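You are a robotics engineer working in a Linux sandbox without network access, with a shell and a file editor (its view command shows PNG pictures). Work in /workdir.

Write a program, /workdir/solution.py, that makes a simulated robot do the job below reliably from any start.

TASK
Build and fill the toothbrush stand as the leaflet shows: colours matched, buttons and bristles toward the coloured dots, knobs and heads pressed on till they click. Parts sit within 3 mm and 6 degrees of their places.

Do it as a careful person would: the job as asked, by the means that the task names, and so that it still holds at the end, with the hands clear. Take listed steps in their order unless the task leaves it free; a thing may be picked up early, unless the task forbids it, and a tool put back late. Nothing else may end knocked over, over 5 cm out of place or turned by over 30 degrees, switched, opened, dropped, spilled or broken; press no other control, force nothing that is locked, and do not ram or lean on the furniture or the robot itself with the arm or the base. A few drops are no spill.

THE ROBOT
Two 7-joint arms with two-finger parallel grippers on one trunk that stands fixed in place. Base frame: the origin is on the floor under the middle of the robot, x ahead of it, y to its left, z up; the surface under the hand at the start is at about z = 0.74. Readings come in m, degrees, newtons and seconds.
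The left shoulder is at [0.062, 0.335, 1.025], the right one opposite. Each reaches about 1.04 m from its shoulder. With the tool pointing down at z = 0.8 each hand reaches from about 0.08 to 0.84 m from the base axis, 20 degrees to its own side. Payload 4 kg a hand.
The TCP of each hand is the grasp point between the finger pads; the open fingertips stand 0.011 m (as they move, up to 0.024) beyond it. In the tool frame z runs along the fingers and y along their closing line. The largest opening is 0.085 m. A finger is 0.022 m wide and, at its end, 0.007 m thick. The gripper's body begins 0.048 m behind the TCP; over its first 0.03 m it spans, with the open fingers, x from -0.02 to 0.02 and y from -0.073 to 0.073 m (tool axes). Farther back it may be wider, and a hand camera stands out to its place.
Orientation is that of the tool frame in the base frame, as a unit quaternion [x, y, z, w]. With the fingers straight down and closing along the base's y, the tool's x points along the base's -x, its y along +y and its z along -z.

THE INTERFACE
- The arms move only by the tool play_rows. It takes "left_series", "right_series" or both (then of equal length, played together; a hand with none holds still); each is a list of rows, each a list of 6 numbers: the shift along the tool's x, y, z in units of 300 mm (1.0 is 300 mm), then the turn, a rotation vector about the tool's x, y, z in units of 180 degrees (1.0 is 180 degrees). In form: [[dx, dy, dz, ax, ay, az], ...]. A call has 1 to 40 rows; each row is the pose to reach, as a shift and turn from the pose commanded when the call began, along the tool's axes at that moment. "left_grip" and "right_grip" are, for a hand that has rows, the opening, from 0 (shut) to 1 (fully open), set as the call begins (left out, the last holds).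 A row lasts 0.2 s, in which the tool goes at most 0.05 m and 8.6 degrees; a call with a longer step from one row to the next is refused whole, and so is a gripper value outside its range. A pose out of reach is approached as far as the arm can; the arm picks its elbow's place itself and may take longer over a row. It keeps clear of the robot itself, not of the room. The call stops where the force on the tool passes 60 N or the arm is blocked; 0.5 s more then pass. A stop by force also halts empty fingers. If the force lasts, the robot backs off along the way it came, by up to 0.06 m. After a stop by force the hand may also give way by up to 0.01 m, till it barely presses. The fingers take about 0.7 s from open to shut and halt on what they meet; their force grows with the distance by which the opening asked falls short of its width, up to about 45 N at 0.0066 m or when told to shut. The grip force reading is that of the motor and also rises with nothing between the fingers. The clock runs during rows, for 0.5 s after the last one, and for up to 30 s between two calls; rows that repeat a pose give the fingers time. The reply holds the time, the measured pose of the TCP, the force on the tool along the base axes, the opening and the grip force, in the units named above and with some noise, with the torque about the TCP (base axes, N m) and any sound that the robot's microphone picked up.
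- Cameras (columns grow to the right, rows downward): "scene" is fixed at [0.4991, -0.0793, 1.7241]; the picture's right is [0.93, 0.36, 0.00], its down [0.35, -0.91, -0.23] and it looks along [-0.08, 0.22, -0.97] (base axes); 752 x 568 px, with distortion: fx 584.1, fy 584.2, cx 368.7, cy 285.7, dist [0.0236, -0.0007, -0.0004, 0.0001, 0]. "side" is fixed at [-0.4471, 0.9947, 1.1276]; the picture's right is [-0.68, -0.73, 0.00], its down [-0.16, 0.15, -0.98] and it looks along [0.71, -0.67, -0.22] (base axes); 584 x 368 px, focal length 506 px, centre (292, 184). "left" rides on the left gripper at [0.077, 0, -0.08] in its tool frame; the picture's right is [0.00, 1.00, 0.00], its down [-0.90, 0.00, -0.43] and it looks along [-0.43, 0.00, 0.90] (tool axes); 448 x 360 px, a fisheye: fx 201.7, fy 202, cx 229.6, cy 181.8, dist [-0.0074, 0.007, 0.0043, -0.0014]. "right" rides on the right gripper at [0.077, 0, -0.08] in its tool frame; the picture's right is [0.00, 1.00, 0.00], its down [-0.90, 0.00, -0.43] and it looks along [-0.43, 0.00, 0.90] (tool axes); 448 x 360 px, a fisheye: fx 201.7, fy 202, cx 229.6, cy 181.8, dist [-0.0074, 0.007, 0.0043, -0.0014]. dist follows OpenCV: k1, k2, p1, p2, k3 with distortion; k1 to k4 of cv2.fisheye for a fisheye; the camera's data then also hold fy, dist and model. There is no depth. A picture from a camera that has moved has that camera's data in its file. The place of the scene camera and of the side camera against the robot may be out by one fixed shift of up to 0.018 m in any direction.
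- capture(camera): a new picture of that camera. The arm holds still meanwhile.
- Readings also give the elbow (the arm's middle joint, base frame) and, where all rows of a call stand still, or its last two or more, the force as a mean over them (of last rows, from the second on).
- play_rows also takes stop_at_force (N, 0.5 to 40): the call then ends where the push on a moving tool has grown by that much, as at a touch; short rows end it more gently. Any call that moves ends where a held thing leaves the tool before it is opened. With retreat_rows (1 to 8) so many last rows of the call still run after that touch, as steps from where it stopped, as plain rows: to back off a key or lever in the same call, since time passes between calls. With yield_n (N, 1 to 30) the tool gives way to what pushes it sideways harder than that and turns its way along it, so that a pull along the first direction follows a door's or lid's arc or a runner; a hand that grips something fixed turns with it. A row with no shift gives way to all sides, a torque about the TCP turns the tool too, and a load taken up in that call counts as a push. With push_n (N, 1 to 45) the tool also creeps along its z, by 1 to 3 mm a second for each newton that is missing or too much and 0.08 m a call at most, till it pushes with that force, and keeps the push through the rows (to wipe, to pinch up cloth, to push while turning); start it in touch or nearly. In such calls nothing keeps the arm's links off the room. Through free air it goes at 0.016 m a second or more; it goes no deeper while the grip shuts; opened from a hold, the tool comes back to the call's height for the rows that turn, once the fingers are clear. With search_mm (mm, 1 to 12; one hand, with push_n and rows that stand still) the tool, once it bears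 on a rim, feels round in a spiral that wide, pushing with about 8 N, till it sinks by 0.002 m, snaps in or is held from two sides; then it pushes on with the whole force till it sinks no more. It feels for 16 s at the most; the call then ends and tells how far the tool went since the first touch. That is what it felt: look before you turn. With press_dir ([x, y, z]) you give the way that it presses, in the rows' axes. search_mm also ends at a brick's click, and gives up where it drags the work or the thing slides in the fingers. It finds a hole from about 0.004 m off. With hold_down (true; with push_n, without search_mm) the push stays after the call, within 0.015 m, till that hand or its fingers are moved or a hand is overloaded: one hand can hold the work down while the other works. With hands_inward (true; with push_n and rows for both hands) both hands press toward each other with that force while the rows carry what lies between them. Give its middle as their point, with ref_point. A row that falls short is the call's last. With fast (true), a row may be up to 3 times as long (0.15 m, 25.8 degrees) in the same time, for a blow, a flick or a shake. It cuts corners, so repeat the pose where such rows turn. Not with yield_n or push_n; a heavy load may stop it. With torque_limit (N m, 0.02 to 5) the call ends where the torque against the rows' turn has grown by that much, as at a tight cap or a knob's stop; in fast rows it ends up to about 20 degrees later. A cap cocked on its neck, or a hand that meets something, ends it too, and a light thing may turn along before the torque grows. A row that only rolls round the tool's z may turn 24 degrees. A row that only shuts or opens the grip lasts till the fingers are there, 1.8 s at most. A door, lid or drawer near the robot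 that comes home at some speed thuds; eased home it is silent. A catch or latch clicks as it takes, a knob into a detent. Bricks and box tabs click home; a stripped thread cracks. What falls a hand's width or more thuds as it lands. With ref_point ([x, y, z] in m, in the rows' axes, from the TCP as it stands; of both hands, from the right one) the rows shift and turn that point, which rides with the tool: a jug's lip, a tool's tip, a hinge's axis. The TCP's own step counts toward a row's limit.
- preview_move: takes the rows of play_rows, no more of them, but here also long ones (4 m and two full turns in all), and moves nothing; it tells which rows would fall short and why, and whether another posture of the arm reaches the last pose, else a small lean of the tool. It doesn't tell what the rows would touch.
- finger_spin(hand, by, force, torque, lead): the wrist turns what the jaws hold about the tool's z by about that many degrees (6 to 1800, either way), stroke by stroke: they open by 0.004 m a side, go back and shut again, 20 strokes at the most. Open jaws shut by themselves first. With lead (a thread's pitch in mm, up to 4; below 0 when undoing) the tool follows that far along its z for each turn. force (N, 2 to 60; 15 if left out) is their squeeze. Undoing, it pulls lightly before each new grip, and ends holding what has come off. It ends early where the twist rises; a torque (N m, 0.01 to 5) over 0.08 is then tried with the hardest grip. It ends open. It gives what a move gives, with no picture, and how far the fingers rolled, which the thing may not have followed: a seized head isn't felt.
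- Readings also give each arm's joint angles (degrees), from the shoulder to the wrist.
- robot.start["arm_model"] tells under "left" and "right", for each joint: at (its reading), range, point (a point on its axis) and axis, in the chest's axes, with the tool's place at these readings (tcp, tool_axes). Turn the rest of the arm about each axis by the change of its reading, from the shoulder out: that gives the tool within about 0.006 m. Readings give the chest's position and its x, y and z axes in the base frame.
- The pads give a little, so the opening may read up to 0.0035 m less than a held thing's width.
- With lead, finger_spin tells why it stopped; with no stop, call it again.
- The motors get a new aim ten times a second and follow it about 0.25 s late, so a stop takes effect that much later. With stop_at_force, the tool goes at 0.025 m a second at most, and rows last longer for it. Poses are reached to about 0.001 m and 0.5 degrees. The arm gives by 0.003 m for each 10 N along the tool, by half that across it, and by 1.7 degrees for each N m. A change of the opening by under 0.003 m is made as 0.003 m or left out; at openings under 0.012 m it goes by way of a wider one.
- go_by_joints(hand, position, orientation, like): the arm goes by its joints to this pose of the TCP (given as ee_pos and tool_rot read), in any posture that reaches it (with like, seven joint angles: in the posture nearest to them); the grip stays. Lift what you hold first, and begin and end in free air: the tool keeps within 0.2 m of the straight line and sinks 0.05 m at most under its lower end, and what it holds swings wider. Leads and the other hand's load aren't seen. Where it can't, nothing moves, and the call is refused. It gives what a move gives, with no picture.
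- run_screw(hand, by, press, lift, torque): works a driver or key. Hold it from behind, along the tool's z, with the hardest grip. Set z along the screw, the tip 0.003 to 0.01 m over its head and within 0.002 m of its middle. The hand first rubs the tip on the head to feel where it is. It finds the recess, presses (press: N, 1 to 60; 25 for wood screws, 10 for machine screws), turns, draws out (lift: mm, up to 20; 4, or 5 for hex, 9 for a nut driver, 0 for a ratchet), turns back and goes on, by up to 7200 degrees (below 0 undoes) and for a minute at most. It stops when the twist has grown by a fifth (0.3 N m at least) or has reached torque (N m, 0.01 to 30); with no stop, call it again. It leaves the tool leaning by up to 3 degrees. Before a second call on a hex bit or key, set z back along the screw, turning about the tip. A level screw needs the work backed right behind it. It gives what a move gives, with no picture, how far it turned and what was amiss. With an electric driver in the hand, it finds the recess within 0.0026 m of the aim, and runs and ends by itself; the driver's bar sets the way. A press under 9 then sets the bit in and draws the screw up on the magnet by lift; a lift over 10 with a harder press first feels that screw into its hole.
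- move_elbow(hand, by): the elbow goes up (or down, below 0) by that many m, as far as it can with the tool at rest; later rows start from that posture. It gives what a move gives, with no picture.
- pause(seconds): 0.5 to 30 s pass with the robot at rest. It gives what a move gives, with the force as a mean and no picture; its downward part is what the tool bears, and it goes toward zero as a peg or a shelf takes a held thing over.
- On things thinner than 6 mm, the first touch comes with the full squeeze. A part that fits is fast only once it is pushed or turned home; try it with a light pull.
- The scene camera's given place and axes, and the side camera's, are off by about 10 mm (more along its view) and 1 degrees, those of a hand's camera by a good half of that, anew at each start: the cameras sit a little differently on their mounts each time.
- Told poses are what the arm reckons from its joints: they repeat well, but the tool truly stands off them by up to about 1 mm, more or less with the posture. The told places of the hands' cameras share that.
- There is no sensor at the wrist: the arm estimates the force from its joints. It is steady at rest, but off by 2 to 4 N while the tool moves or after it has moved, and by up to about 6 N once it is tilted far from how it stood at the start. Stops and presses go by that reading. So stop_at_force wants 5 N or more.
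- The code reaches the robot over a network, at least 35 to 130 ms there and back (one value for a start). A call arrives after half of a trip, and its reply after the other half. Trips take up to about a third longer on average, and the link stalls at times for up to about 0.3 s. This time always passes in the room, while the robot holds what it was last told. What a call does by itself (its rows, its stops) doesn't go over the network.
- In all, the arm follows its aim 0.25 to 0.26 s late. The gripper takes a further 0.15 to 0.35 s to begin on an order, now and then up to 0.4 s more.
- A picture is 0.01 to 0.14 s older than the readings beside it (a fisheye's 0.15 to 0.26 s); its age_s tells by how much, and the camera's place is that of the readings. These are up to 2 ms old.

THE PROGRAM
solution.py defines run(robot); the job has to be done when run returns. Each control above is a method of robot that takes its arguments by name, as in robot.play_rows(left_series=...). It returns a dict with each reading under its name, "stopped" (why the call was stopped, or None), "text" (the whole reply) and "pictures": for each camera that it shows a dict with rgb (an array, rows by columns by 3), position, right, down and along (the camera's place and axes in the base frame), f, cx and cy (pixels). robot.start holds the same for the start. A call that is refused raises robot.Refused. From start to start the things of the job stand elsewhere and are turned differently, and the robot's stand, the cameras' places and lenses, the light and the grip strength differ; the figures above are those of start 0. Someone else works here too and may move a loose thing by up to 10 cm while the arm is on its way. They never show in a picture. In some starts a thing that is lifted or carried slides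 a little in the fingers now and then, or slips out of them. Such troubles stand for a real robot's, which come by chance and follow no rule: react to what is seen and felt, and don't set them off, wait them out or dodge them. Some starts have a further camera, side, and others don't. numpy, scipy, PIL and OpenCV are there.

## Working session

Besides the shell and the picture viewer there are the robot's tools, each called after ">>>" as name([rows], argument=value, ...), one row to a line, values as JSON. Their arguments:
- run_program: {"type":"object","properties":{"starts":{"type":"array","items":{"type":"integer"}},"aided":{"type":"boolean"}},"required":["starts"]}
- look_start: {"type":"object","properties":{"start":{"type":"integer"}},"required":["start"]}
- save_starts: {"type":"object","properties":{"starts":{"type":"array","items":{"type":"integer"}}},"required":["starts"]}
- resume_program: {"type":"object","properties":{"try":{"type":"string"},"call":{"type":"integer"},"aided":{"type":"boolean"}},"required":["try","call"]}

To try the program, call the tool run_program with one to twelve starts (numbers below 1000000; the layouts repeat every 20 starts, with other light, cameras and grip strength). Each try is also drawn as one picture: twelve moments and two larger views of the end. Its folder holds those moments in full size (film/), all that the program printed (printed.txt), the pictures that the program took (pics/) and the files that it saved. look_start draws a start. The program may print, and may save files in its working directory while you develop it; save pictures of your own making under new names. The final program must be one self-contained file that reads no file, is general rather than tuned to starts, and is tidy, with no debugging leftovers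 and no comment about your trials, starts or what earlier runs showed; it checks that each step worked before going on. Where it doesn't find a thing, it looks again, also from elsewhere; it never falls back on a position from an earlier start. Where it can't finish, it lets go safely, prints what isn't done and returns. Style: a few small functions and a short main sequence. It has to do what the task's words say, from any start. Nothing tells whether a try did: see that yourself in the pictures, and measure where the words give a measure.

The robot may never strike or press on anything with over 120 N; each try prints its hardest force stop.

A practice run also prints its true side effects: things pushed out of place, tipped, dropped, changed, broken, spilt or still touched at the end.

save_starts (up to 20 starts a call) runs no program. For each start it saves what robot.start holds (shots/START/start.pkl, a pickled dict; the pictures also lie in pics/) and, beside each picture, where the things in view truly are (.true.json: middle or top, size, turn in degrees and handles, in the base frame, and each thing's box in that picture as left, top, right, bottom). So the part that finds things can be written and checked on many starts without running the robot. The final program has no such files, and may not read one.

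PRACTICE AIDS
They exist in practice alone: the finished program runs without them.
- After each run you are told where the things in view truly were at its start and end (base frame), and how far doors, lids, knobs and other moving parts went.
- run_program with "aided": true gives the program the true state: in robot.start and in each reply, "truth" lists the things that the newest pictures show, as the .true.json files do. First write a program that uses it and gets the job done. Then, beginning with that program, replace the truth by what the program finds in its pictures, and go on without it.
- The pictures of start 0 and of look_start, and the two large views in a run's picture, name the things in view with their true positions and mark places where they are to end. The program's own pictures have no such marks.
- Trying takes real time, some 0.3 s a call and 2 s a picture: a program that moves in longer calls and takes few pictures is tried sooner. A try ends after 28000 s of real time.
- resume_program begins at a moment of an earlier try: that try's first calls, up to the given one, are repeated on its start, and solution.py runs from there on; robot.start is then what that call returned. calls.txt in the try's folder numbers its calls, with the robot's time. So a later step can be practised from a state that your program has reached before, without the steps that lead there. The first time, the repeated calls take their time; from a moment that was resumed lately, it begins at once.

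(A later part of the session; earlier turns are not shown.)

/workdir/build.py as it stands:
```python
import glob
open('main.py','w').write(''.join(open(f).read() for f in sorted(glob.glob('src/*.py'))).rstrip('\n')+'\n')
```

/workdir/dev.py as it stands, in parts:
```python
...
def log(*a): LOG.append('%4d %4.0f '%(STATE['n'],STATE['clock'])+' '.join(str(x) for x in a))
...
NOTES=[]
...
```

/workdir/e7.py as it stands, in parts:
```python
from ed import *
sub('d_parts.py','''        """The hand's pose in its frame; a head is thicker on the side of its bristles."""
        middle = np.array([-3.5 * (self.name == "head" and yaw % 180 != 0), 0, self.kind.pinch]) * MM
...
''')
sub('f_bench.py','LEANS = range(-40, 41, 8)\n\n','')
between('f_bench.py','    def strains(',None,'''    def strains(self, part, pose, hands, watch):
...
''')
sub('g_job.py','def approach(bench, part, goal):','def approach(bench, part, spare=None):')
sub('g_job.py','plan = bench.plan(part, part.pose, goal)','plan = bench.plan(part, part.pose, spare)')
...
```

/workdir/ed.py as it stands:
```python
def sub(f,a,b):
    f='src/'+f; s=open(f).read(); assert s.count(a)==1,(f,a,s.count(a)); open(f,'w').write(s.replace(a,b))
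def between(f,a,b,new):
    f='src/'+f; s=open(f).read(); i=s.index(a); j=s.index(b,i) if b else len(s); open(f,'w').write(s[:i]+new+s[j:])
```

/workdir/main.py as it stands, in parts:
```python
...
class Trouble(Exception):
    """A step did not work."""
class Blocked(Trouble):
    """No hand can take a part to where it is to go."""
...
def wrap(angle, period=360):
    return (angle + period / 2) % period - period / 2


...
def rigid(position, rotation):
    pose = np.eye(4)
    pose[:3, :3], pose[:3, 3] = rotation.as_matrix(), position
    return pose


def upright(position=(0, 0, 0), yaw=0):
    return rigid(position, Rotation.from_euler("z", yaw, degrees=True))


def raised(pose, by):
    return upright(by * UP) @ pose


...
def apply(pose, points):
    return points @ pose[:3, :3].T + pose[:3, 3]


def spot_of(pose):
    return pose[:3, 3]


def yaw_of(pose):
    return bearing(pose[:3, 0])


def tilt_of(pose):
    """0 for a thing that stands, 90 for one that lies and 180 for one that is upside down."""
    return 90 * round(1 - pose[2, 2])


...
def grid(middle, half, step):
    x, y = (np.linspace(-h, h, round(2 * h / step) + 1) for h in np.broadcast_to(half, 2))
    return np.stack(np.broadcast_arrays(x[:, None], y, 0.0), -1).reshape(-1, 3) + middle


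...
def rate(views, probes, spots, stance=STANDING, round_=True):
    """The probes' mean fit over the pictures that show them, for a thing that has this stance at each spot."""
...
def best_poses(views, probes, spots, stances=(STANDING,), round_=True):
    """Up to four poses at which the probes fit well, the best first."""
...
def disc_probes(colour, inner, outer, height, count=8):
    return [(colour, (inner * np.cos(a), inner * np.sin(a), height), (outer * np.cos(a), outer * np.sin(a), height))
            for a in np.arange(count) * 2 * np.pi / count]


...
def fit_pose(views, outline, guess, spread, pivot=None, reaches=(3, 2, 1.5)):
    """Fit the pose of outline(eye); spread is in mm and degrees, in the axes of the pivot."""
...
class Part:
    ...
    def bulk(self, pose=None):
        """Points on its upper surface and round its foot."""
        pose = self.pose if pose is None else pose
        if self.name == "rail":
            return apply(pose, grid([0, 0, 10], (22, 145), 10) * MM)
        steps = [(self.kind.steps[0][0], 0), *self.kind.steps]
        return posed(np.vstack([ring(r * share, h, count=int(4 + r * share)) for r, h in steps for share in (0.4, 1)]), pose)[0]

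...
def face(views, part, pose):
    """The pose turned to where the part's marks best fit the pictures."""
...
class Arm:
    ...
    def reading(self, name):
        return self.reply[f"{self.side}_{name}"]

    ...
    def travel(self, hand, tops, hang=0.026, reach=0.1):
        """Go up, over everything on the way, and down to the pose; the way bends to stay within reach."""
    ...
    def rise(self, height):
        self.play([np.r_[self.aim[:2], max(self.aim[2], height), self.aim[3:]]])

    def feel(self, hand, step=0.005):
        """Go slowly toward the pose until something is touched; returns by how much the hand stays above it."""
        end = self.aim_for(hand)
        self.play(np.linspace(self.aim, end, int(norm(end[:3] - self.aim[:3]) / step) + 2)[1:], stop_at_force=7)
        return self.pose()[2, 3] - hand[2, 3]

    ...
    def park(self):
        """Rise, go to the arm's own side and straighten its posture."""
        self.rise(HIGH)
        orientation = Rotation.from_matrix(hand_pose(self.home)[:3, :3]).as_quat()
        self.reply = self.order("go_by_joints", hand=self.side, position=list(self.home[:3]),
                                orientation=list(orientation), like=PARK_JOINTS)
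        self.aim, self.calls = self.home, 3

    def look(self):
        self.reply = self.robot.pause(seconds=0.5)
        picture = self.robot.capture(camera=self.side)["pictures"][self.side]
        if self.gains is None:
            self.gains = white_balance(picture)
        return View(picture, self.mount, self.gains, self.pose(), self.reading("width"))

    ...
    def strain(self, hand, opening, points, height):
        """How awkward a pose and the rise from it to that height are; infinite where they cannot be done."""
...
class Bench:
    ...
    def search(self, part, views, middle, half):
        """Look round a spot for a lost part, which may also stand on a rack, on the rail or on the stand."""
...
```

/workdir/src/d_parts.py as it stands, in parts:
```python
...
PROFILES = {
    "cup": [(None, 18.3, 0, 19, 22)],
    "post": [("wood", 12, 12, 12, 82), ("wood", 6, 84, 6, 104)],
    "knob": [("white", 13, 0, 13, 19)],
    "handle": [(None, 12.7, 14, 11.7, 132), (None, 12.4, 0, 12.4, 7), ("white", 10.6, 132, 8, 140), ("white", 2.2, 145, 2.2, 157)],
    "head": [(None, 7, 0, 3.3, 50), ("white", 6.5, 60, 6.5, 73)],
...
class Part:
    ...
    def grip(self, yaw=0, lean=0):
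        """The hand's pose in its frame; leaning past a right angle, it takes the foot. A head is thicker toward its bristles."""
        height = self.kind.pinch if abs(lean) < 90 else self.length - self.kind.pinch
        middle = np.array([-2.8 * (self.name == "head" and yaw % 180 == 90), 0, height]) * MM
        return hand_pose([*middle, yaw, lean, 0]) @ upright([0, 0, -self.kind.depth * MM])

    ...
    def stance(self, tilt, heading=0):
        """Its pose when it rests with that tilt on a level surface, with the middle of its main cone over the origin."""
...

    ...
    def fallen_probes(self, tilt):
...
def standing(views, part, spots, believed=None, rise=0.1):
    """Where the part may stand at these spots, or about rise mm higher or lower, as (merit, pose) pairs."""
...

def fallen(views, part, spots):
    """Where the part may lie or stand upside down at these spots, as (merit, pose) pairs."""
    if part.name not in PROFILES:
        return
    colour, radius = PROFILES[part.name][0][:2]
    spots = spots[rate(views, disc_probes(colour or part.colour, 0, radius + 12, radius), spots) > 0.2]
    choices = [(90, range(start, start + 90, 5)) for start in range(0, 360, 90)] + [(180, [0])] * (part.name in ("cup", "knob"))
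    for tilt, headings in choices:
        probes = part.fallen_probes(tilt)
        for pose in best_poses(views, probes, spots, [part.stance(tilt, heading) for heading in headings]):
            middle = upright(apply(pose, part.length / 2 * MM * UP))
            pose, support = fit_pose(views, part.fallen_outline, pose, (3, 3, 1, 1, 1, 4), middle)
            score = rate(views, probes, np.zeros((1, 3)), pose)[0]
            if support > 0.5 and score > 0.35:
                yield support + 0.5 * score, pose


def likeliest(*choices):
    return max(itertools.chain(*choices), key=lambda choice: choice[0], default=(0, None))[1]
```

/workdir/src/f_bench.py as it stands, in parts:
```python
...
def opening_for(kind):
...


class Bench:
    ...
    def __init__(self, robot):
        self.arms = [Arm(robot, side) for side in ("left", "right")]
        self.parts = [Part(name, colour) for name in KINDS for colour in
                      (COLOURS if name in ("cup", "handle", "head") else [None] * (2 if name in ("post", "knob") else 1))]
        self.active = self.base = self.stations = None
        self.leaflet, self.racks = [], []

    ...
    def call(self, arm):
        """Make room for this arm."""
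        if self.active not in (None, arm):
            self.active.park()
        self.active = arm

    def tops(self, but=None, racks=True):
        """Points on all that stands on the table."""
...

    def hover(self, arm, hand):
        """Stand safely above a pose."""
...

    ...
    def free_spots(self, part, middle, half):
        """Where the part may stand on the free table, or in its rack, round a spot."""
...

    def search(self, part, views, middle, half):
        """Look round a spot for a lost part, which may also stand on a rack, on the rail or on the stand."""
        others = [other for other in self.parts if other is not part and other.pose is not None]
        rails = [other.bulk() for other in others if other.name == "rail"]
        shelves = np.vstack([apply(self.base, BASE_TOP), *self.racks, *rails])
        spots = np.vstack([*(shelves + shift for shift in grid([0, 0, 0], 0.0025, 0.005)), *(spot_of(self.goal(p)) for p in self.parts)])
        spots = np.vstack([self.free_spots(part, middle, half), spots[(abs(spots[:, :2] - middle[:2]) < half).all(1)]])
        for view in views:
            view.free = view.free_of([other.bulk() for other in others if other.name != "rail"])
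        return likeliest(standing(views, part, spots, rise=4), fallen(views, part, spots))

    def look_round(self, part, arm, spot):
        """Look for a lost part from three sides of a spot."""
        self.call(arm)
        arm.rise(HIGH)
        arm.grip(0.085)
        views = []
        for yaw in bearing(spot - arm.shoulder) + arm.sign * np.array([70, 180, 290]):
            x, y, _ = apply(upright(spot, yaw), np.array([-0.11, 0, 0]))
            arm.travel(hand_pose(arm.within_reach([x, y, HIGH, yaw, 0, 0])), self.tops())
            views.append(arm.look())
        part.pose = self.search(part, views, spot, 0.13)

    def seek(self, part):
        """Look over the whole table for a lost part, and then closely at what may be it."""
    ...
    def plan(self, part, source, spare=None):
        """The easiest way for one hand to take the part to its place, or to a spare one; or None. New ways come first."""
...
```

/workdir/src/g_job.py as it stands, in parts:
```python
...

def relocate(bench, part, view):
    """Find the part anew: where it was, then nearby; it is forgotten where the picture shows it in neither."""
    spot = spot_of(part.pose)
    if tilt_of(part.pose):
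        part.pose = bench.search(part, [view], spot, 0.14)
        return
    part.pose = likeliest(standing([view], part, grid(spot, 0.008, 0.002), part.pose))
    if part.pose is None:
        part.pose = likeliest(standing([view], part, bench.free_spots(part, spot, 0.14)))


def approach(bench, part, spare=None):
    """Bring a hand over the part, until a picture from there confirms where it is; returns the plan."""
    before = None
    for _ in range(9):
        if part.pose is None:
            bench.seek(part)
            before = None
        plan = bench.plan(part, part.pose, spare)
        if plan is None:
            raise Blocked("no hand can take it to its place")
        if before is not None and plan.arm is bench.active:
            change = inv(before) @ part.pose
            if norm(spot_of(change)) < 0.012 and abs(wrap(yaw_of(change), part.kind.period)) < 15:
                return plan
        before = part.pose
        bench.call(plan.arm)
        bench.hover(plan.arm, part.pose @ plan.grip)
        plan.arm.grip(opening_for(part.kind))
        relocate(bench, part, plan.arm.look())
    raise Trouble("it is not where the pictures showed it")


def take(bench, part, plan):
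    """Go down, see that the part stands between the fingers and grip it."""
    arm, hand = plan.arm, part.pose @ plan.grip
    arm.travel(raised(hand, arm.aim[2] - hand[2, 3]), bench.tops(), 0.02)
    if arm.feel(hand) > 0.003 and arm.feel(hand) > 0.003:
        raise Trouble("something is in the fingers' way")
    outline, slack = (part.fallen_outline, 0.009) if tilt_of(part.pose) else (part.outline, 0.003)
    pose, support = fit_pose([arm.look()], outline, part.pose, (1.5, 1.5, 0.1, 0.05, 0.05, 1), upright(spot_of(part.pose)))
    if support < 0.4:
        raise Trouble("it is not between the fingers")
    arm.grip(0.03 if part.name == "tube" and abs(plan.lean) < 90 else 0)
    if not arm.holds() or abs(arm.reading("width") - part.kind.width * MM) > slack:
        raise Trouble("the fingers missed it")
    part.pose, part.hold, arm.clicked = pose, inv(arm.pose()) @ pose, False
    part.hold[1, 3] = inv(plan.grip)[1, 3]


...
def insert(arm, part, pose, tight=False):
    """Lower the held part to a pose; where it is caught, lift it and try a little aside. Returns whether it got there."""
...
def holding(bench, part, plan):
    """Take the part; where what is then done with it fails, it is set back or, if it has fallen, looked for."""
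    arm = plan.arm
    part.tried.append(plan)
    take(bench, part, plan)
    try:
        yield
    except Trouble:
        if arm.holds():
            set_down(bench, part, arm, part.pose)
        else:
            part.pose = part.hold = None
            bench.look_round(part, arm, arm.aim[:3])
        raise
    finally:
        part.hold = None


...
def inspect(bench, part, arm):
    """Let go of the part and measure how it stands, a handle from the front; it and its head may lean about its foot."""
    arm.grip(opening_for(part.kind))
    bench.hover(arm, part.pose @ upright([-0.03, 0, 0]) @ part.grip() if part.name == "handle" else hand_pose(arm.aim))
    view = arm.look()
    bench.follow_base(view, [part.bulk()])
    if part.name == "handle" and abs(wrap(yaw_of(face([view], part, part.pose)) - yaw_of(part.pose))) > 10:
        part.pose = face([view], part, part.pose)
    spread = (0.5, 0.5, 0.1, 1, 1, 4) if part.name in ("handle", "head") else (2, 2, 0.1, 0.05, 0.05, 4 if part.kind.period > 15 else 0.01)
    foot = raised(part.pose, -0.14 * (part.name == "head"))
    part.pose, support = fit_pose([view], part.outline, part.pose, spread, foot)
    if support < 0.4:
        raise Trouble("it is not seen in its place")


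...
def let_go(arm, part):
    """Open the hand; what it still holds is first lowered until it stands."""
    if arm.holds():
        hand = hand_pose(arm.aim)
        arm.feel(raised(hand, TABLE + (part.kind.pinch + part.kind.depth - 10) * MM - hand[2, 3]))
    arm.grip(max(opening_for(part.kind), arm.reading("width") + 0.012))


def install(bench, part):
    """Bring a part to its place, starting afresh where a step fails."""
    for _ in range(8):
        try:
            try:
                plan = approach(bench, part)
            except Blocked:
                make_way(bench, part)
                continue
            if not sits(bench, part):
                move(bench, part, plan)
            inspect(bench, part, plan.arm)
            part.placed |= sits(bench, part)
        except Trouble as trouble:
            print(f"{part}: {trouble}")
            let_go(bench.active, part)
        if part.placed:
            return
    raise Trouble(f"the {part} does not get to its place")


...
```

```bash
cd /workdir && cat kin.py | head -80; cat syn.py | head -60
```

```text
import numpy as np,pickle
from scipy.spatial.transform import Rotation as Rot
from scipy.optimize import least_squares
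from devlib import ori
class Kin:
    def __init__(s,start,h):
        m=start['arm_model'][h]; s.m={k:np.array(v,float) for k,v in m.items()}; s.o=np.array(start['chest position'])
    def fk(s,q):
        R=np.eye(3); t=np.zeros(3); m=s.m; pts=[];ax=[]
        for a,p,d in zip(m['axis'],m['point'],np.radians(q-m['at'])):
            pts.append(R@p+t+s.o); ax.append(R@a)
            Q=Rot.from_rotvec(a*d).as_matrix(); t=t+R@(p-Q@p); R=R@Q
        return R@m['tcp']+t+s.o,R@m['tool_axes'].T,np.array(pts),np.array(ax)
    def ik(s,p,M,q,fix=2):
        q=np.array(q,float)
        for i in range(60):
            p0,M0,pts,ax=s.fk(q); e=np.r_[p-p0,.3*Rot.from_matrix(M@M0.T).as_rotvec()]
            if np.abs(e).max()<1e-4: return q
            J=np.hstack([np.cross(ax,p0-pts),.3*ax]).T; J[:,fix]=0
            d=J.T@np.linalg.solve(J@J.T+1e-4*np.eye(6),e); q+=np.degrees(d)*min(1,.3/np.abs(d).max())
        return None
if __name__=='__main__':
    from truth import things
    np.set_printoptions(suppress=True,precision=3,linewidth=200)
    for s in range(20):
        T=things(s); r=[t for t in T if t['name']=='red toothbrush handle'][0]['centre']
        off=np.array(r[:2])-[.5,.355]; print(s,'base',off+[.418,.149],' '.join('%s(%.2f,%.2f)'%(t['name'].split()[0][:3] if 'knob' not in t['name'] else 'kn',t['centre'][0]-off[0],t['centre'][1]-off[1]) for t in T if 'handle' not in t['name'] and 'square' not in t['name']))
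    st=pickle.load(open('shots/0/start.pkl','rb'))
    for h,sg in (('left',1),('right',-1)):
        k=Kin(st,h)
        for y in (.335,.1,-.1,-.2):
          for z in (.8,1.):
            for yaw in (90,30):
              q=k.ik(np.array([.45,y*sg,z]),ori(yaw*sg),[0,30,0,90,0,60,180-yaw])
              print(h,y*sg,z,yaw*sg,q, k.fk(q)[2][3] if q is not None else '')
from t20 import *
import copy,os
def base0():
    if not os.path.exists('syn.pkl'):
        s,b=bench_for('019_start3'); b.survey()
        pickle.dump((b.base,b.leaflet,b.racks,[(p.pose,p.site) for p in b.parts]),open('syn.pkl','wb'))
    return pickle.load(open('syn.pkl','rb'))
def synth(s):
    B,L,K,P=base0(); r=R(); r.start=pickle.load(open(f'shots/{s}/start.pkl','rb')); b=Bench(r)
    d=np.r_[truebase(s)-truebase(3),0]; b.base=upright(d)@B; b.leaflet=[x+d for x in L]; b.racks=[x+d for x in K]; T=things(s); used=[]
    for p,(pose,site) in zip(b.parts,P):
        p.pose=upright(d)@pose; p.site=site
        if p.kind.rack: continue
        nm={'tube':'toothpaste'}.get(p.name,p.name); tr=[x for x in T if x['name'].endswith(nm) and (p.colour is None or x['name'].startswith(p.colour)) and x not in used]
        x=max(tr,key=lambda x:x['centre'][1]); used.append(x); p.pose=upright([*x['centre'][:2],TABLE],x['yaw']+90 if p.kind.period>15 else 0)
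    for a in b.arms: a.aim=a.home
    return b
def show(b,p,pl):
    a=pl.arm.aim_for(p.pose@pl.grip); e=pl.arm.aim_for(b.goal(p)@upright(yaw=pl.turn)@pl.grip)
    return '%s%s %s%.0f>%.0f/%.0f'%(str(p)[0],p.name[:3],pl.arm.side[0],a[3],e[3],a[4])
if __name__=='__main__':
    rng=np.random.default_rng(0); N=int(sys.argv[1])
    for s in map(int,sys.argv[2:]):
        b=synth(s); out=[]
        for p in b.parts:
            home=p.pose; bad=[]
            for k in range(N*(not p.kind.rack)*(p.name in('rail','beaker','timer','tube'))):
                while 1:
                    a=rng.uniform(0,6.3); p.pose=upright(rng.uniform(.05,.1)*np.array([np.cos(a),np.sin(a),0]))@home
                    if cKDTree(b.tops(p)[:,:2]).query(p.bulk()[:,:2])[0].min()>.012: break
                if not b.plan(p,p.pose): bad.append('(%.0f,%.0f)'%tuple(p.pose[:2,3]*1e3)+('ok' if b.spare_place(p) is not None else ''))
            p.pose=home
            if bad: out.append(f'{p} moved NOPLAN '+''.join(bad))
            try:
                pl=b.plan(p,p.pose)
                if pl is None: out.append(str(b.spare_place(p) is not None)); raise Trouble
                b.active=pl.arm
                if abs(pl.lean)>8: out.append(show(b,p,pl))
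                p.pose=b.goal(p)@upright(yaw=pl.turn)
            except Trouble: out.append(f'{p} NOPLAN'); p.pose=b.goal(p)
        print(s,'base',b.base[:2,3]*1e3,', '.join(out),flush=True)
```

```bash
cd /workdir && for r in 023_start22 023_start23 023_start29 023_start31 023_start33 023_start35 023_start37 026_start24 026_start25 026_start26 026_start27 028_start28; do python - $r <<'E'
import sys,re,numpy as np
q=[]
for l in open(f'runs/{sys.argv[1]}/log.txt'):
    m=re.search(r'q3467 \[([^\]]*)\]',l)
    if m: q.append([float(x) for x in m.group(1).split()])
q=np.array(q); print(sys.argv[1],len(q),'q3',np.percentile(abs(q[:,0]),[50,90,99,100]),'q4',q[:,1].min(),q[:,1].max(),'q6',q[:,2].min(),q[:,2].max(),'q7',abs(q[:,3]).max())
E
done; ./lg 028_start30 388 402 all | cut -c1-200 | grep -v 'fit fallen\|fit standing' | head -40
```

```text
023_start22 392 q3 [16.5  39.   53.17 79.  ] q4 15.0 133.0 q6 12.0 110.0 q7 165.0
023_start23 340 q3 [11.  39.1 55.  71. ] q4 45.0 135.0 q6 13.0 104.0 q7 166.0
023_start29 346 q3 [14.   38.   51.65 63.  ] q4 38.0 134.0 q6 -3.0 108.0 q7 159.0
023_start31 297 q3 [14. 29. 52. 56.] q4 40.0 136.0 q6 15.0 97.0 q7 159.0
023_start33 383 q3 [14.   37.   67.26 83.  ] q4 45.0 140.0 q6 20.0 94.0 q7 166.0
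023_start35 378 q3 [20.   41.   58.23 90.  ] q4 15.0 140.0 q6 21.0 112.0 q7 158.0
023_start37 344 q3 [11.   26.   41.57 84.  ] q4 12.0 132.0 q6 18.0 110.0 q7 158.0
026_start24 314 q3 [11. 26. 52. 79.] q4 40.0 139.0 q6 4.0 102.0 q7 160.0
026_start25 533 q3 [13. 32. 45. 64.] q4 36.0 137.0 q6 14.0 100.0 q7 161.0
026_start26 370 q3 [14.  44.1 59.  86. ] q4 50.0 142.0 q6 14.0 106.0 q7 164.0
026_start27 549 q3 [12. 33. 50. 61.] q4 2.0 132.0 q6 12.0 116.0 q7 161.0
028_start28 855 q3 [ 22.  69. 138. 149.] q4 27.0 140.0 q6 -32.0 117.0 q7 176.0
 388 666 l play {'left_grip': 0.0} [366.5 294.6 771.3] F [-0.5 -1.2 1.9] w22.1 g38 q3467 [110. 138. 84. 0.] 
 389 670 l play [336.1 79.7 942.1] F [-0.5 0.2 -0.2] w22.1 g37 q3467 [ 94. 90. 98. -64.] 
 390 670 l play [336.8 70.5 942.3] F [-2.8 0.9 0.3] w22.1 g38 q3467 [ 92. 89. 98. -69.] ['left hand out of reach, approached as far as the arm can: row 1 (row 1: joint 1 at its end (1 is at the should
 390 670 TROUBLE in set_down the left hand did not arrive: out of reach
 391 675 l play [367.5 295.1 822.7] F [-2. -2.7 0.8] w22.1 g38 q3467 [ 99. 136. 89. 6.] 
 393 676 view 83 left
 393 676 fit seen_in_hand post.outline [83] sup 0.33 d [-0.1 -0. 0.4] [-0. 0.2 -0. ] -> [400.4 357.7 807.8] 20.1
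 393 676 fit seen_in_hand post.outline [83] sup 0.64 d [ 2.2 -0.6 3.2] [-0.2 1. -0. ] -> [401.9 359.9 804.4] -95.1
 393 676 inhand [-1.9 -0.6 3.4] [-0.1 1. -0.2]
 394 676 l play [365.2 292. 790.7] F [-1.4 0. 1.6] w22.1 g38 q3467 [105. 138. 89. 1.] 
 395 679 l play {'stop_at_force': 7} [364.9 291.4 771.4] F [-1.6 -2.1 4.2] w22.1 g38 q3467 [108. 138. 89. -2.] 
 395 679 gap 2.0
 396 680 l play {'left_grip': 0.4} [364.8 291.3 771.4] F [-2.5 -2. 0.3] w33.5 g0 q3467 [108. 138. 89. -2.] 
 396 680 LAYING the left hand did not arrive: out of reach
 397 682 l play {'left_grip': 0.535} [364.8 291.3 771.5] F [-2.5 -2.1 0.3] w45.5 g0 q3467 [108. 138. 89. -2.] 
 397 682 ===== post [399.3 357.1 756. ][ 45.1 89.5 162.8]
 397 682 plan post None
 397 682 TROUBLE in approach no hand can take it to its place
 397 682 plan post left grip [242. 45.] key 0 -45 turn 0 tilt 90 > (0, array([ 320., -200., 741.]))
 397 682 plan post left grip [180. 0.] key -180 0 turn 0 tilt 0 > False
 397 682 plan post left grip [242. 45.] key 0 -45 turn 0 tilt 90 > (0, array([ 320., -200., 741.]))
 398 686 l play [364.9 291.5 917.1] F [-1.4 -0.3 2. ] w45.5 g0 q3467 [ 79. 129. 63. -32.] 
 399 690 l play [368. 293. 916.5] F [-0.7 -3.8 0.8] w45.5 g0 q3467 [ 103. 132. 100. -175.] ['left hand out of reach, approached as far as the arm can: row 17 (row 17: joint 1, 7 at its end (1 is at th
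 399 690 TROUBLE in approach the left hand did not arrive: out of reach
 400 691 l play {'left_grip': 0.676} [367.1 293.3 916.6] F [ 0.3 -2.1 0.9] w57.7 g0 q3467 [ 103. 132. 100. -175.] 
 400 691 plan post None
 400 691 TROUBLE in approach no hand can take it to its place
 400 691 plan post left grip [242. 45.] key 0 -45 turn 0 tilt 90 > (0, array([ 320., -200., 741.]))
 400 691 plan post left grip [180. 0.] key -180 0 turn 0 tilt 0 > False
 400 691 plan post left grip [242. 45.] key 0 -45 turn 0 tilt 90 > (0, array([ 320., -200., 741.]))
 401 692 l play [366.6 293.6 921.7] F [-1. -1. 0.2] w57.7 g0 q3467 [ 102. 131. 101. -175.] ['left hand out of reach, approached as far as the arm can: row 2 (row 2: joint 1, 7 at its end (1 is at the 
 401 692 TROUBLE in approach the left hand did not arrive: out of reach
 402 694 l play {'left_grip': 0.82} [366.7 293.6 921.6] F [-1.2 -2.4 1.3] w69.7 g0 q3467 [ 102. 131. 101. -175.] 
 402 694 plan post None
 402 694 TROUBLE in approach no hand can take it to its place
 402 694 plan post left grip [242. 45.] key 0 -45 turn 0 tilt 90 > (0, array([ 320., -200., 741.]))
 402 694 plan post left grip [180. 0.] key -180 0 turn 0 tilt 0 > False
 402 694 plan post left grip [242. 45.] key 0 -45 turn 0 tilt 90 > (0, array([ 320., -200., 741.]))
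```

```bash
cd /workdir && cp -r src src_ctx8_start && python - <<'E'
from ed import *
sub('f_bench.py','''        self.active = self.base = self.stations = None
''','''        self.active, self.base, self.stations = self.arms[0], None, None
''')
sub('f_bench.py','''        """Make room for this arm."""
        if self.active not in (None, arm):
''','''        """Make room for this arm, or straighten its posture where its elbow has swung aside."""
        if self.active is not arm or abs(arm.reading("joint angles")[2]) > 45:
''')
sub('f_bench.py','''        return likeliest(standing(views, part, spots, rise=4), fallen(views, part, spots))''',
'''        return likeliest(standing(views, part, spots, rise=4), fallen(views, part, fallen_guesses(views, part, spots)))''')
between('d_parts.py','def fallen(views','def likeliest','''def fallen_guesses(views, part, spots):
    """Rough poses in which the part may lie or stand upside down at these spots."""
    if part.name in PROFILES:
        colour, radius = PROFILES[part.name][0][:2]
        spots = spots[rate(views, disc_probes(colour or part.colour, 0, radius + 12, radius), spots) > 0.2]
        choices = [(90, range(start, start + 90, 5)) for start in range(0, 360, 90)]
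        for tilt, headings in choices + [(180, [0])] * (part.name in ("cup", "knob")):
            yield from best_poses(views, part.fallen_probes(tilt), spots, [part.stance(tilt, heading) for heading in headings])


def fallen(views, part, guesses):
    """Those of the guesses that the pictures bear out, as (merit, pose) pairs."""
    for guess in guesses:
        middle = upright(apply(guess, part.length / 2 * MM * UP))
        pose, support = fit_pose(views, part.fallen_outline, guess, (3, 3, 1, 1, 1, 4), middle)
        score = rate(views, part.fallen_probes(tilt_of(guess)), np.zeros((1, 3)), pose)[0]
        if support > 0.5 and score > 0.35:
            yield support + 0.5 * score, pose


''')
between('g_job.py','def relocate','def approach','''def relocate(bench, part, arm):
    """Find the part anew from where the hand is: where it was, then nearby, then from other sides."""
    view, spot = arm.look(), spot_of(part.pose)
    if tilt_of(part.pose):
        part.pose = likeliest(fallen([view], part, [part.pose]))
    else:
        part.pose = likeliest(standing([view], part, grid(spot, 0.008, 0.002), part.pose))
        if part.pose is None:
            part.pose = likeliest(standing([view], part, bench.free_spots(part, spot, 0.14)))
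    if part.pose is None:
        bench.look_round(part, arm, spot)


''')
sub('g_job.py','''        bench.hover(plan.arm, part.pose @ plan.grip)
        plan.arm.grip(opening_for(part.kind))
        relocate(bench, part, plan.arm.look())
''','''        try:
            bench.hover(plan.arm, part.pose @ plan.grip)
        except Trouble:
            part.tried.append(plan)
            raise
        plan.arm.grip(opening_for(part.kind))
        relocate(bench, part, plan.arm)
''')
sub('g_job.py','''    arm, hand = plan.arm, part.pose @ plan.grip
    arm.travel(raised(hand, arm.aim[2] - hand[2, 3]), bench.tops(), 0.02)
''','''    arm, hand = plan.arm, part.pose @ plan.grip
    arm.travel(raised(hand, arm.aim[2] - hand[2, 3]), bench.tops(), 0.02)
''')
E
grep -n "look_round\|arm.grip(0.085)" src/*.py
```

```text
src/f_bench.py:54:        arm.grip(0.085)
src/f_bench.py:113:    def look_round(self, part, arm, spot):
src/f_bench.py:117:        arm.grip(0.085)
src/f_bench.py:131:                    self.look_round(part, self.arms[int(guess[1, 3] < 0)], spot_of(guess))
src/g_job.py:16:        bench.look_round(part, arm, spot)
src/g_job.py:134:            bench.look_round(part, arm, arm.aim[:3])
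src/g_job.py:151:                bench.look_round(other, plan.arm, spot_of(place))
```

```bash
cd /workdir && python - <<'E'
from ed import *
between('g_job.py','def approach','def take','''def same_place(part, pose):
    change = inv(pose) @ part.pose
    return norm(spot_of(change)) < 0.012 and abs(wrap(yaw_of(change), part.kind.period)) < 15


def approach(bench, part, spare=None):
    """Bring a hand over the part, until a new picture confirms where it is; returns the plan."""
    before = None
    for _ in range(9):
        if part.pose is None:
            bench.seek(part)
        plan = bench.plan(part, part.pose, spare)
        if plan is None:
            raise Blocked("no hand can take it to its place")
        confirmed = before is not None and plan.arm is bench.active and same_place(part, before)
        if not confirmed:
            bench.call(plan.arm)
        part.tried.append(plan)
        bench.hover(plan.arm, part.pose @ plan.grip)
        plan.arm.grip(opening_for(part.kind))
        if confirmed:
            return plan
        part.tried.pop()
        before = part.pose
        relocate(bench, part, plan.arm)
    raise Trouble("it is not where the pictures showed it")


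''')
sub('g_job.py','''    arm = plan.arm
    part.tried.append(plan)
    take(bench, part, plan)''','''    arm = plan.arm
    take(bench, part, plan)''')
sub('f_bench.py','''            views.append(arm.look())
        part.pose = self.search(part, views, spot, 0.13)''','''            views.append(arm.look())
        self.call(arm)
        part.pose = self.search(part, views, spot, 0.13)''')
E
grep -n "tried" src/*.py dev.py
```

```text
src/d_parts.py:45:        self.placed, self.loose, self.tried = False, name in ("knob", "head"), []
src/f_bench.py:187:                  + sum(1 / (1 + abs(wrap(yaw - old.yaw)) / 40 + abs(lean - old.lean) / 12) for old in part.tried if old.arm is arm),
src/g_job.py:36:        part.tried.append(plan)
src/g_job.py:41:        part.tried.pop()
src/g_job.py:215:    return not part.loose and norm(spot_of(off)[:2]) < 0.003 and abs(off[2, 3]) < 0.004 and turn < min(3 + 0.7 * len(part.tried), 5)
dev.py:77:        if part.name in DROPS and len(part.tried)==1 and not getattr(part,'dropped',0) and rng.random()<DROPS[0]:
dev.py:124:            part.tried=[]
```

```bash
cd /workdir && python - <<'E'
from ed import *
sub('g_job.py','''        part.tried.append(plan)
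        bench.hover(plan.arm, part.pose @ plan.grip)
        plan.arm.grip(opening_for(part.kind))
        if confirmed:
            return plan
        part.tried.pop()
''','''        try:
            bench.hover(plan.arm, part.pose @ plan.grip)
        except Trouble:
            part.tried.append(plan)
            raise
        plan.arm.grip(opening_for(part.kind))
        if confirmed:
            return plan
''')
sub('g_job.py','''    arm = plan.arm
    take(bench, part, plan)''','''    arm = plan.arm
    part.tried.append(plan)
    take(bench, part, plan)''')
sub('g_job.py','''    """Open the hand; what it still holds is first lowered until it stands."""''','''    """Open the hand and withdraw it; what it still holds is first lowered until it stands."""''')
sub('g_job.py','''arm.reading("width") + 0.012))
''','''arm.reading("width") + 0.012))
    arm.park()
''')
sub('g_job.py','''    for _ in range(8):
        try:
            try:''','''    for _ in range(12):
        try:
            try:''')
sub('g_job.py','''    if part.name == "handle" and abs(wrap(yaw_of(face([view], part, part.pose)) - yaw_of(part.pose))) > 10:
        part.pose = face([view], part, part.pose)
''','''    faced = face([view], part, part.pose) if part.name == "handle" else part.pose
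    if abs(wrap(yaw_of(faced) - yaw_of(part.pose))) > 10:
        part.pose = faced
''')
E
cat >> dev.py <<'E'
def tipping(names):
    """practice only: tip parts over on a free place before they are installed, to exercise the recovery"""
    install=M.install; done=set()
    def tip(b,part,rng):
        spots=M.grid([.44,0,b.base[2,3]-M.BASE_HEIGHT],(.14,.4),.02); tree=M.cKDTree(b.tops(part)[:,:2]); n=0
        for s in rng.permutation(spots):
            h=rng.uniform(0,360); lying=M.upright(s,h)@M.rigid([0,0,0],M.Rotation.from_euler('y',90,degrees=True))
            if tree.query(part.bulk(lying)[:,:2])[0].min()<.04: continue
            place=M.upright(s+[0,0,.012],h)@M.rigid([0,0,0],M.Rotation.from_euler('y',TIP.get(part.name,25),degrees=True))
            plan=b.plan(part,part.pose)
            for yaw in range(0,360,30):
                p=place@M.upright(yaw=yaw); hand=p@plan.grip
                if hand[2,2]<-.75 and abs(hand[2,1])<.15 and plan.arm.strain(hand,.05,b.tops(part),1.05)<3: break
            else: continue
            break
        else: return log('CANNOT TIP')
        plan2=M.approach(b,part); p=p@plan.grip@M.inv(plan2.grip) if plan2.arm is plan.arm else None
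        if p is None: return log('CANNOT TIP2')
        with M.holding(b,part,plan2):
            arm=plan2.arm; hand=place@M.upright(yaw=yaw)@plan.grip
            arm.travel(M.raised(hand,.03),b.tops(part),M.norm(M.spot_of(part.hold)))
            arm.feel(hand); arm.grip(.07); arm.rise(arm.aim[2]+.04); arm.grip(0); raise M.Trouble('TIPPED %s'%(s*1e3).round())
    def inst(b,part):
        rng=np.random.default_rng(STATE['n']+int(1e4*abs(STATE['seed'])))
        if part.name in names and part.name not in done and (part.name not in('handle','head') or rng.random()<.5):
            done.add(part.name); STATE['part']=str(part); log('===== TIP',part)
            try: tip(b,part,rng)
            except M.Trouble as e: log('TIPPING',e); NOTES.append(str(e)); M.let_go(b.active,part)
            part.tried=[]
        try: install(b,part)
        except M.Trouble:
            if part.name not in('beaker','timer','tube','head','knob'): raise
    M.install=inst
TIP={'beaker':42}
E
python build.py && cat > solution.py <<'E'
import sys; sys.path.insert(0,'/workdir')
import dev
dev.tipping(['post','handle','head','timer','tube'])
run=dev.run
E
python -c "import solution"; python syn.py 0 0 1 2 | cut -c1-200
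```

```text
0 base [418.01 149.49] ttim l15>15/-16, ttub r-290>0/-16
1 base [468.01 -50.51] rcup l270>255/-24, kkno r-180>-180/-16, ghan l317>-20/-24, bbea l315>0/-16, ttim r-60>-15/-16
2 base [418.01  49.49] rcup l195>195/-16, gcup l315>255/-16, ttim r-75>-15/-16, ttub r9>0/-16
```

>>> run_program(starts=[36,38,39,41])

```text
start 36: the program ran to its end; ended at 1895 s after 1077 calls; force stops 0; side effects: none; picture: runs/029_start36/film.png
truly, at the start (base frame, m): square post middle [0.405, -0.209, 0.796], turned -90.0 degrees; square post middle [0.405, -0.271, 0.796], turned -90.0 degrees; brush rail middle [0.25, 0.052, 0.745], turned -92.0 degrees; blue drip cup middle [0.371, 0.306, 0.751], turned -64.0 degrees; blue toothbrush handle middle [0.5, 0.263, 0.824], turned -78.0 degrees; green drip cup middle [0.617, 0.275, 0.751], turned -60.0 degrees; green toothbrush handle middle [0.5, 0.379, 0.824], turned -115.0 degrees; red drip cup middle [0.642, 0.374, 0.751], turned 171.0 degrees; red toothbrush handle middle [0.5, 0.205, 0.824], turned -60.0 degrees; purple drip cup middle [0.475, 0.459, 0.751], turned -154.0 degrees; purple toothbrush handle middle [0.5, 0.321, 0.824], turned -98.0 degrees; rinsing beaker middle [0.302, 0.396, 0.776], turned 41.0 degrees; mint toothpaste middle [0.348, -0.437, 0.795], turned -26.0 degrees; sand timer middle [0.571, -0.232, 0.78], turned -150.0 degrees; post knob middle [0.374, -0.321, 0.75], turned 114.0 degrees; post knob middle [0.598, -0.391, 0.75], turned 122.0 degrees
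truly, at the end (base frame, m): square post middle [0.454, 0.128, 0.8], turned 0.0 degrees; square post middle [0.454, -0.128, 0.8], turned 179.0 degrees; brush rail middle [0.454, 0.0, 0.835], turned -90.0 degrees; blue drip cup middle [0.454, 0.078, 0.759], turned -123.0 degrees; blue toothbrush handle middle [0.455, 0.079, 0.831], turned -90.0 degrees; green drip cup middle [0.454, 0.026, 0.759], turned -61.0 degrees; green toothbrush handle middle [0.455, 0.026, 0.831], turned -90.0 degrees; red drip cup middle [0.454, -0.026, 0.759], turned 169.0 degrees; red toothbrush handle middle [0.454, -0.026, 0.831], turned -90.0 degrees; purple drip cup middle [0.454, -0.079, 0.759], turned -154.0 degrees; purple toothbrush handle middle [0.454, -0.078, 0.831], turned -89.0 degrees; rinsing beaker middle [0.387, 0.085, 0.784], turned 176.0 degrees; mint toothpaste middle [0.516, 0.047, 0.751], turned -1.0 degrees; sand timer middle [0.388, -0.079, 0.788], turned 155.0 degrees; post knob middle [0.454, 0.128, 0.851], turned -171.0 degrees; post knob middle [0.454, -0.128, 0.851], turned 122.0 degrees
red cup: it is not between the fingers
post: something is in the fingers' way
post: something is in the fingers' way
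post: something is in the fingers' way
post: no hand can take it to its place
tube: there is no way to make room for the hands
tube: there is no way to make room for the hands
tube: there is no way to make room for the hands
tube: there is no way to make room for the hands
tube: there is no way to make room for the hands
tube: there is no way to make room for the hands
tube: there is no way to make room for the hands
tube: there is no way to make room for the hands
tube: there is no way to make room for the hands
tube: there is no way to make room for the hands
tube: there is no way to make room for the hands
tube: there is no way to make room for the hands
cpu 87 clock 1895 placed 19 red cup@101:it is not between the fingers; blue cup@177:2pecks; found[ 313 -163  756]/90; TIPPED [ 320. -200.  740.]; post@237:no hand can take it to its place; post@248:something is in the fingers' way; post@251:no hand can take it to its place; post@260:something is in the fingers' way; post@263:no hand can take it to its place; post@272:something is in the fingers' way; post@275:no hand can take it to its place; post@279:no hand can take it to its place; post@282:no hand can take it to its place; post@297:slid; post@300:setdown; found[392 315 756]/90; post@311:no hand can take it to its place; post@330:setdown; found[360 279 738]/0; found[562  37 752]/90; TIPPED [560.  40. 740.]; purple handle@560:no hand can take it to its place; purple handle@575:slid; purple handle@579:setdown; found[405 337 752]/90; purple handle@590:no hand can take it to its place; purple handle@611:setdown; fou

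start 38: the program ran to its end; ended at 416 s after 228 calls; force stops 0; side effects: none; picture: runs/029_start38/film.png
truly, at the start (base frame, m): square post middle [0.405, -0.059, 0.796], turned -90.0 degrees; square post middle [0.405, -0.121, 0.796], turned -90.0 degrees; brush rail middle [0.246, 0.222, 0.745], turned -84.0 degrees; blue drip cup middle [0.248, 0.55, 0.751], turned 47.0 degrees; blue toothbrush handle middle [0.5, 0.413, 0.824], turned -78.0 degrees; green drip cup middle [0.394, 0.643, 0.751], turned 59.0 degrees; green toothbrush handle middle [0.5, 0.529, 0.824], turned -115.0 degrees; red drip cup middle [0.675, 0.479, 0.751], turned -172.0 degrees; red toothbrush handle middle [0.5, 0.355, 0.824], turned -60.0 degrees; purple drip cup middle [0.557, 0.419, 0.751], turned 144.0 degrees; purple toothbrush handle middle [0.5, 0.471, 0.824], turned -98.0 degrees; rinsing beaker middle [0.607, 0.602, 0.776], turned -58.0 degrees; mint toothpaste middle [0.58, -0.136, 0.795], turned 173.0 degrees; sand timer middle [0.398, -0.265, 0.78], turned 60.0 degrees; post knob middle [0.447, -0.129, 0.75], turned -106.0 degrees; post knob middle [0.301, -0.198, 0.75], turned -158.0 degrees
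truly, at the end (base frame, m): square post middle [0.405, -0.059, 0.796], turned -90.0 degrees; square post middle [0.405, -0.121, 0.796], turned -90.0 degrees; brush rail middle [0.246, 0.222, 0.745], turned -84.0 degrees; blue drip cup middle [0.453, 0.228, 0.759], turned 51.0 degrees; blue toothbrush handle middle [0.5, 0.413, 0.824], turned -78.0 degrees; green drip cup middle [0.453, 0.175, 0.759], turned 61.0 degrees; green toothbrush handle middle [0.5, 0.529, 0.824], turned -115.0 degrees; red drip cup middle [0.453, 0.124, 0.759], turned 97.0 degrees; red toothbrush handle middle [0.5, 0.355, 0.824], turned -60.0 degrees; purple drip cup middle [0.557, 0.419, 0.751], turned 144.0 degrees; purple toothbrush handle middle [0.5, 0.471, 0.824], turned -98.0 degrees; rinsing beaker middle [0.607, 0.602, 0.776], turned -58.0 degrees; mint toothpaste middle [0.58, -0.136, 0.795], turned 173.0 degrees; sand timer middle [0.398, -0.265, 0.78], turned 60.0 degrees; post knob middle [0.447, -0.129, 0.75], turned -106.0 degrees; post knob middle [0.301, -0.198, 0.75], turned -158.0 degrees
red cup: it slipped out of the fingers
blue cup: it slipped out of the fingers
blue cup: there is no way to make room for the hands
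blue cup: there is no way to make room for the hands
blue cup: there is no way to make room for the hands
blue cup: there is no way to make room for the hands
blue cup: there is no way to make room for the hands
blue cup: there is no way to make room for the hands
blue cup: there is no way to make room for the hands
blue cup: there is no way to make room for the hands
blue cup: there is no way to make room for the hands
blue cup: there is no way to make room for the hands
blue cup: there is no way to make room for the hands
Stopped: the blue cup does not get to its place. Not done: blue cup, purple cup, post, post, rail, knob, knob, red handle, green handle, blue handle, purple handle, red head, green head, blue head, purple head, beaker, timer, tube
cpu 93 clock 416 placed 2 red cup@106:it slipped out of the fingers; found[508 162 739]/0; green cup@162:2pecks; blue cup@180:it slipped out of the fingers; found[454 228 766]/180; blue cup@194:no hand can take it to its place; blue cup@194:there is no way to make room for the hands; blue cup@197:no hand can take it to its place; blue cup@197:there is no way to make room for the hands; blue cup@200:no hand can take it to its place; blue cup@200:there is no way to make room for the hands; blue cup@203:no hand can take it to its place; blue cup@203:there is no way to make room for the hands; blue cup@206:no hand can take it to its place; blue cup@206:there is no way to make room for the hands; blue cup@209:no hand can take it to its place; blue cup@209:there is no way to make room for the hands; blue cup@212:no hand can take it to its place; blue cup@212:there is no way to make room for the hands; blue cup@215:no h

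start 39: the program ran to its end; ended at 489 s after 289 calls; force stops 0; side effects: none; picture: runs/029_start39/film.png
truly, at the start (base frame, m): square post middle [0.405, -0.059, 0.796], turned -90.0 degrees; square post middle [0.405, -0.121, 0.796], turned -90.0 degrees; brush rail middle [0.271, 0.109, 0.745], turned -82.0 degrees; blue drip cup middle [0.299, 0.619, 0.751], turned 140.0 degrees; blue toothbrush handle middle [0.5, 0.413, 0.824], turned -78.0 degrees; green drip cup middle [0.569, 0.35, 0.751], turned 2.0 degrees; green toothbrush handle middle [0.5, 0.529, 0.824], turned -115.0 degrees; red drip cup middle [0.562, 0.239, 0.751], turned 147.0 degrees; red toothbrush handle middle [0.5, 0.355, 0.824], turned -60.0 degrees; purple drip cup middle [0.283, 0.349, 0.751], turned 1.0 degrees; purple toothbrush handle middle [0.5, 0.471, 0.824], turned -98.0 degrees; rinsing beaker middle [0.539, 0.62, 0.776], turned 128.0 degrees; mint toothpaste middle [0.561, -0.01, 0.795], turned 165.0 degrees; sand timer middle [0.559, 0.052, 0.78], turned 40.0 degrees; post knob middle [0.568, -0.084, 0.75], turned -54.0 degrees; post knob middle [0.309, -0.177, 0.75], turned 169.0 degrees
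truly, at the end (base frame, m): square post middle [0.405, -0.059, 0.796], turned -90.0 degrees; square post middle [0.558, 0.238, 0.751], turned -130.0 degrees; brush rail middle [0.271, 0.109, 0.745], turned -82.0 degrees; blue drip cup middle [0.453, 0.229, 0.759], turned 140.0 degrees; blue toothbrush handle middle [0.5, 0.413, 0.824], turned -78.0 degrees; green drip cup middle [0.454, 0.177, 0.759], turned -88.0 degrees; green toothbrush handle middle [0.5, 0.529, 0.824], turned -115.0 degrees; red drip cup middle [0.453, 0.125, 0.759], turned 147.0 degrees; red toothbrush handle middle [0.5, 0.355, 0.824], turned -60.0 degrees; purple drip cup middle [0.453, 0.072, 0.759], turned -74.0 degrees; purple toothbrush handle middle [0.5, 0.471, 0.824], turned -98.0 degrees; rinsing beaker middle [0.539, 0.62, 0.776], turned 128.0 degrees; mint toothpaste middle [0.561, -0.01, 0.795], turned 165.0 degrees; sand timer middle [0.559, 0.052, 0.78], turned 40.0 degrees; post knob middle [0.568, -0.084, 0.75], turned -54.0 degrees; post knob middle [0.309, -0.177, 0.75], turned 169.0 degrees
post: it is not between the fingers
post: no hand can take it to its place
post: there is no way to make room for the hands
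post: there is no way to make room for the hands
post: there is no way to make room for the hands
post: there is no way to make room for the hands
post: there is no way to make room for the hands
post: there is no way to make room for the hands
post: there is no way to make room for the hands
post: there is no way to make room for the hands
post: there is no way to make room for the hands
Stopped: the post does not get to its place. Not done: post, post, rail, knob, knob, red handle, green handle, blue handle, purple handle, red head, green head, blue head, purple head, beaker, timer, tube
cpu 41 clock 489 placed 4 found[318 331 754]/90; TIPPED [300. 320. 740.]; post@207:no hand can take it to its place; post@219:it is not between the fingers; post@222:no hand can take it to its place; post@227:no hand can take it to its place; post@230:no hand can take it to its place; post@249:setdown; found[491 438 757]/90; post@261:no hand can take it to its place; post@261:there is no way to make room for the hands; post@264:no hand can take it to its place; post@264:there is no way to make room for the hands; post@267:no hand can take it to its place; post@267:there is no way to make room for the hands; post@270:no hand can take it to its place; post@270:there is no way to make room for the hands; post@273:no hand can take it to its place; post@273:there is no way to make room for the hands; post@276:no hand can take it to its place; post@276:there is no way to make room for the hands; post@279:no hand can ta

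start 41: the program ran to its end; ended at 497 s after 295 calls; force stops 0; side effects: none; picture: runs/029_start41/film.png
truly, at the start (base frame, m): square post middle [0.455, -0.259, 0.796], turned -90.0 degrees; square post middle [0.455, -0.321, 0.796], turned -90.0 degrees; brush rail middle [0.317, -0.118, 0.745], turned -78.0 degrees; blue drip cup middle [0.427, 0.289, 0.751], turned -17.0 degrees; blue toothbrush handle middle [0.55, 0.213, 0.824], turned -78.0 degrees; green drip cup middle [0.332, 0.108, 0.751], turned -94.0 degrees; green toothbrush handle middle [0.55, 0.329, 0.824], turned -115.0 degrees; red drip cup middle [0.709, 0.215, 0.751], turned -106.0 degrees; red toothbrush handle middle [0.55, 0.155, 0.824], turned -60.0 degrees; purple drip cup middle [0.28, 0.263, 0.751], turned 3.0 degrees; purple toothbrush handle middle [0.55, 0.271, 0.824], turned -98.0 degrees; rinsing beaker middle [0.645, 0.026, 0.776], turned 64.0 degrees; mint toothpaste middle [0.433, -0.381, 0.795], turned -49.0 degrees; sand timer middle [0.64, -0.15, 0.78], turned -82.0 degrees; post knob middle [0.525, -0.45, 0.75], turned -173.0 degrees; post knob middle [0.283, -0.317, 0.75], turned 129.0 degrees
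truly, at the end (base frame, m): square post middle [0.236, 0.14, 0.751], turned -168.0 degrees; square post middle [0.455, -0.321, 0.796], turned -90.0 degrees; brush rail middle [0.317, -0.118, 0.745], turned -78.0 degrees; blue drip cup middle [0.503, 0.028, 0.759], turned -18.0 degrees; blue toothbrush handle middle [0.55, 0.213, 0.824], turned -78.0 degrees; green drip cup middle [0.503, -0.024, 0.759], turned -109.0 degrees; green toothbrush handle middle [0.55, 0.329, 0.824], turned -115.0 degrees; red drip cup middle [0.503, -0.075, 0.759], turned -109.0 degrees; red toothbrush handle middle [0.55, 0.155, 0.824], turned -60.0 degrees; purple drip cup middle [0.503, -0.128, 0.759], turned 108.0 degrees; purple toothbrush handle middle [0.55, 0.271, 0.824], turned -98.0 degrees; rinsing beaker middle [0.645, 0.026, 0.776], turned 64.0 degrees; mint toothpaste middle [0.433, -0.381, 0.795], turned -49.0 degrees; sand timer middle [0.64, -0.15, 0.78], turned -82.0 degrees; post knob middle [0.525, -0.45, 0.75], turned -173.0 degrees; post knob middle [0.283, -0.317, 0.75], turned 129.0 degrees
red cup: it is not between the fingers
post: there is no way to make room for the hands
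post: there is no way to make room for the hands
post: there is no way to make room for the hands
post: there is no way to make room for the hands
post: there is no way to make room for the hands
post: there is no way to make room for the hands
post: there is no way to make room for the hands
post: there is no way to make room for the hands
post: there is no way to make room for the hands
post: there is no way to make room for the hands
post: there is no way to make room for the hands
post: there is no way to make room for the hands
Stopped: the post does not get to its place. Not done: post, post, rail, knob, knob, red handle, green handle, blue handle, purple handle, red head, green head, blue head, purple head, beaker, timer, tube
cpu 45 clock 497 placed 4 red cup@102:it is not between the fingers; foundNone; TIPPED [300. 140. 741.]; found[ 462 -227  752]/90; found[ 447 -224  752]/90; post@258:no hand can take it to its place; post@258:there is no way to make room for the hands; post@261:no hand can take it to its place; post@261:there is no way to make room for the hands; post@264:no hand can take it to its place; post@264:there is no way to make room for the hands; post@267:no hand can take it to its place; post@267:there is no way to make room for the hands; post@270:no hand can take it to its place; post@270:there is no way to make room for the hands; post@273:no hand can take it to its place; post@273:there is no way to make room for the hands; post@276:no hand can take it to its place; post@276:there is no way to make room for the hands; post@279:no hand can take it to its place; post@279:there is no way to make room for the hands; p
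```

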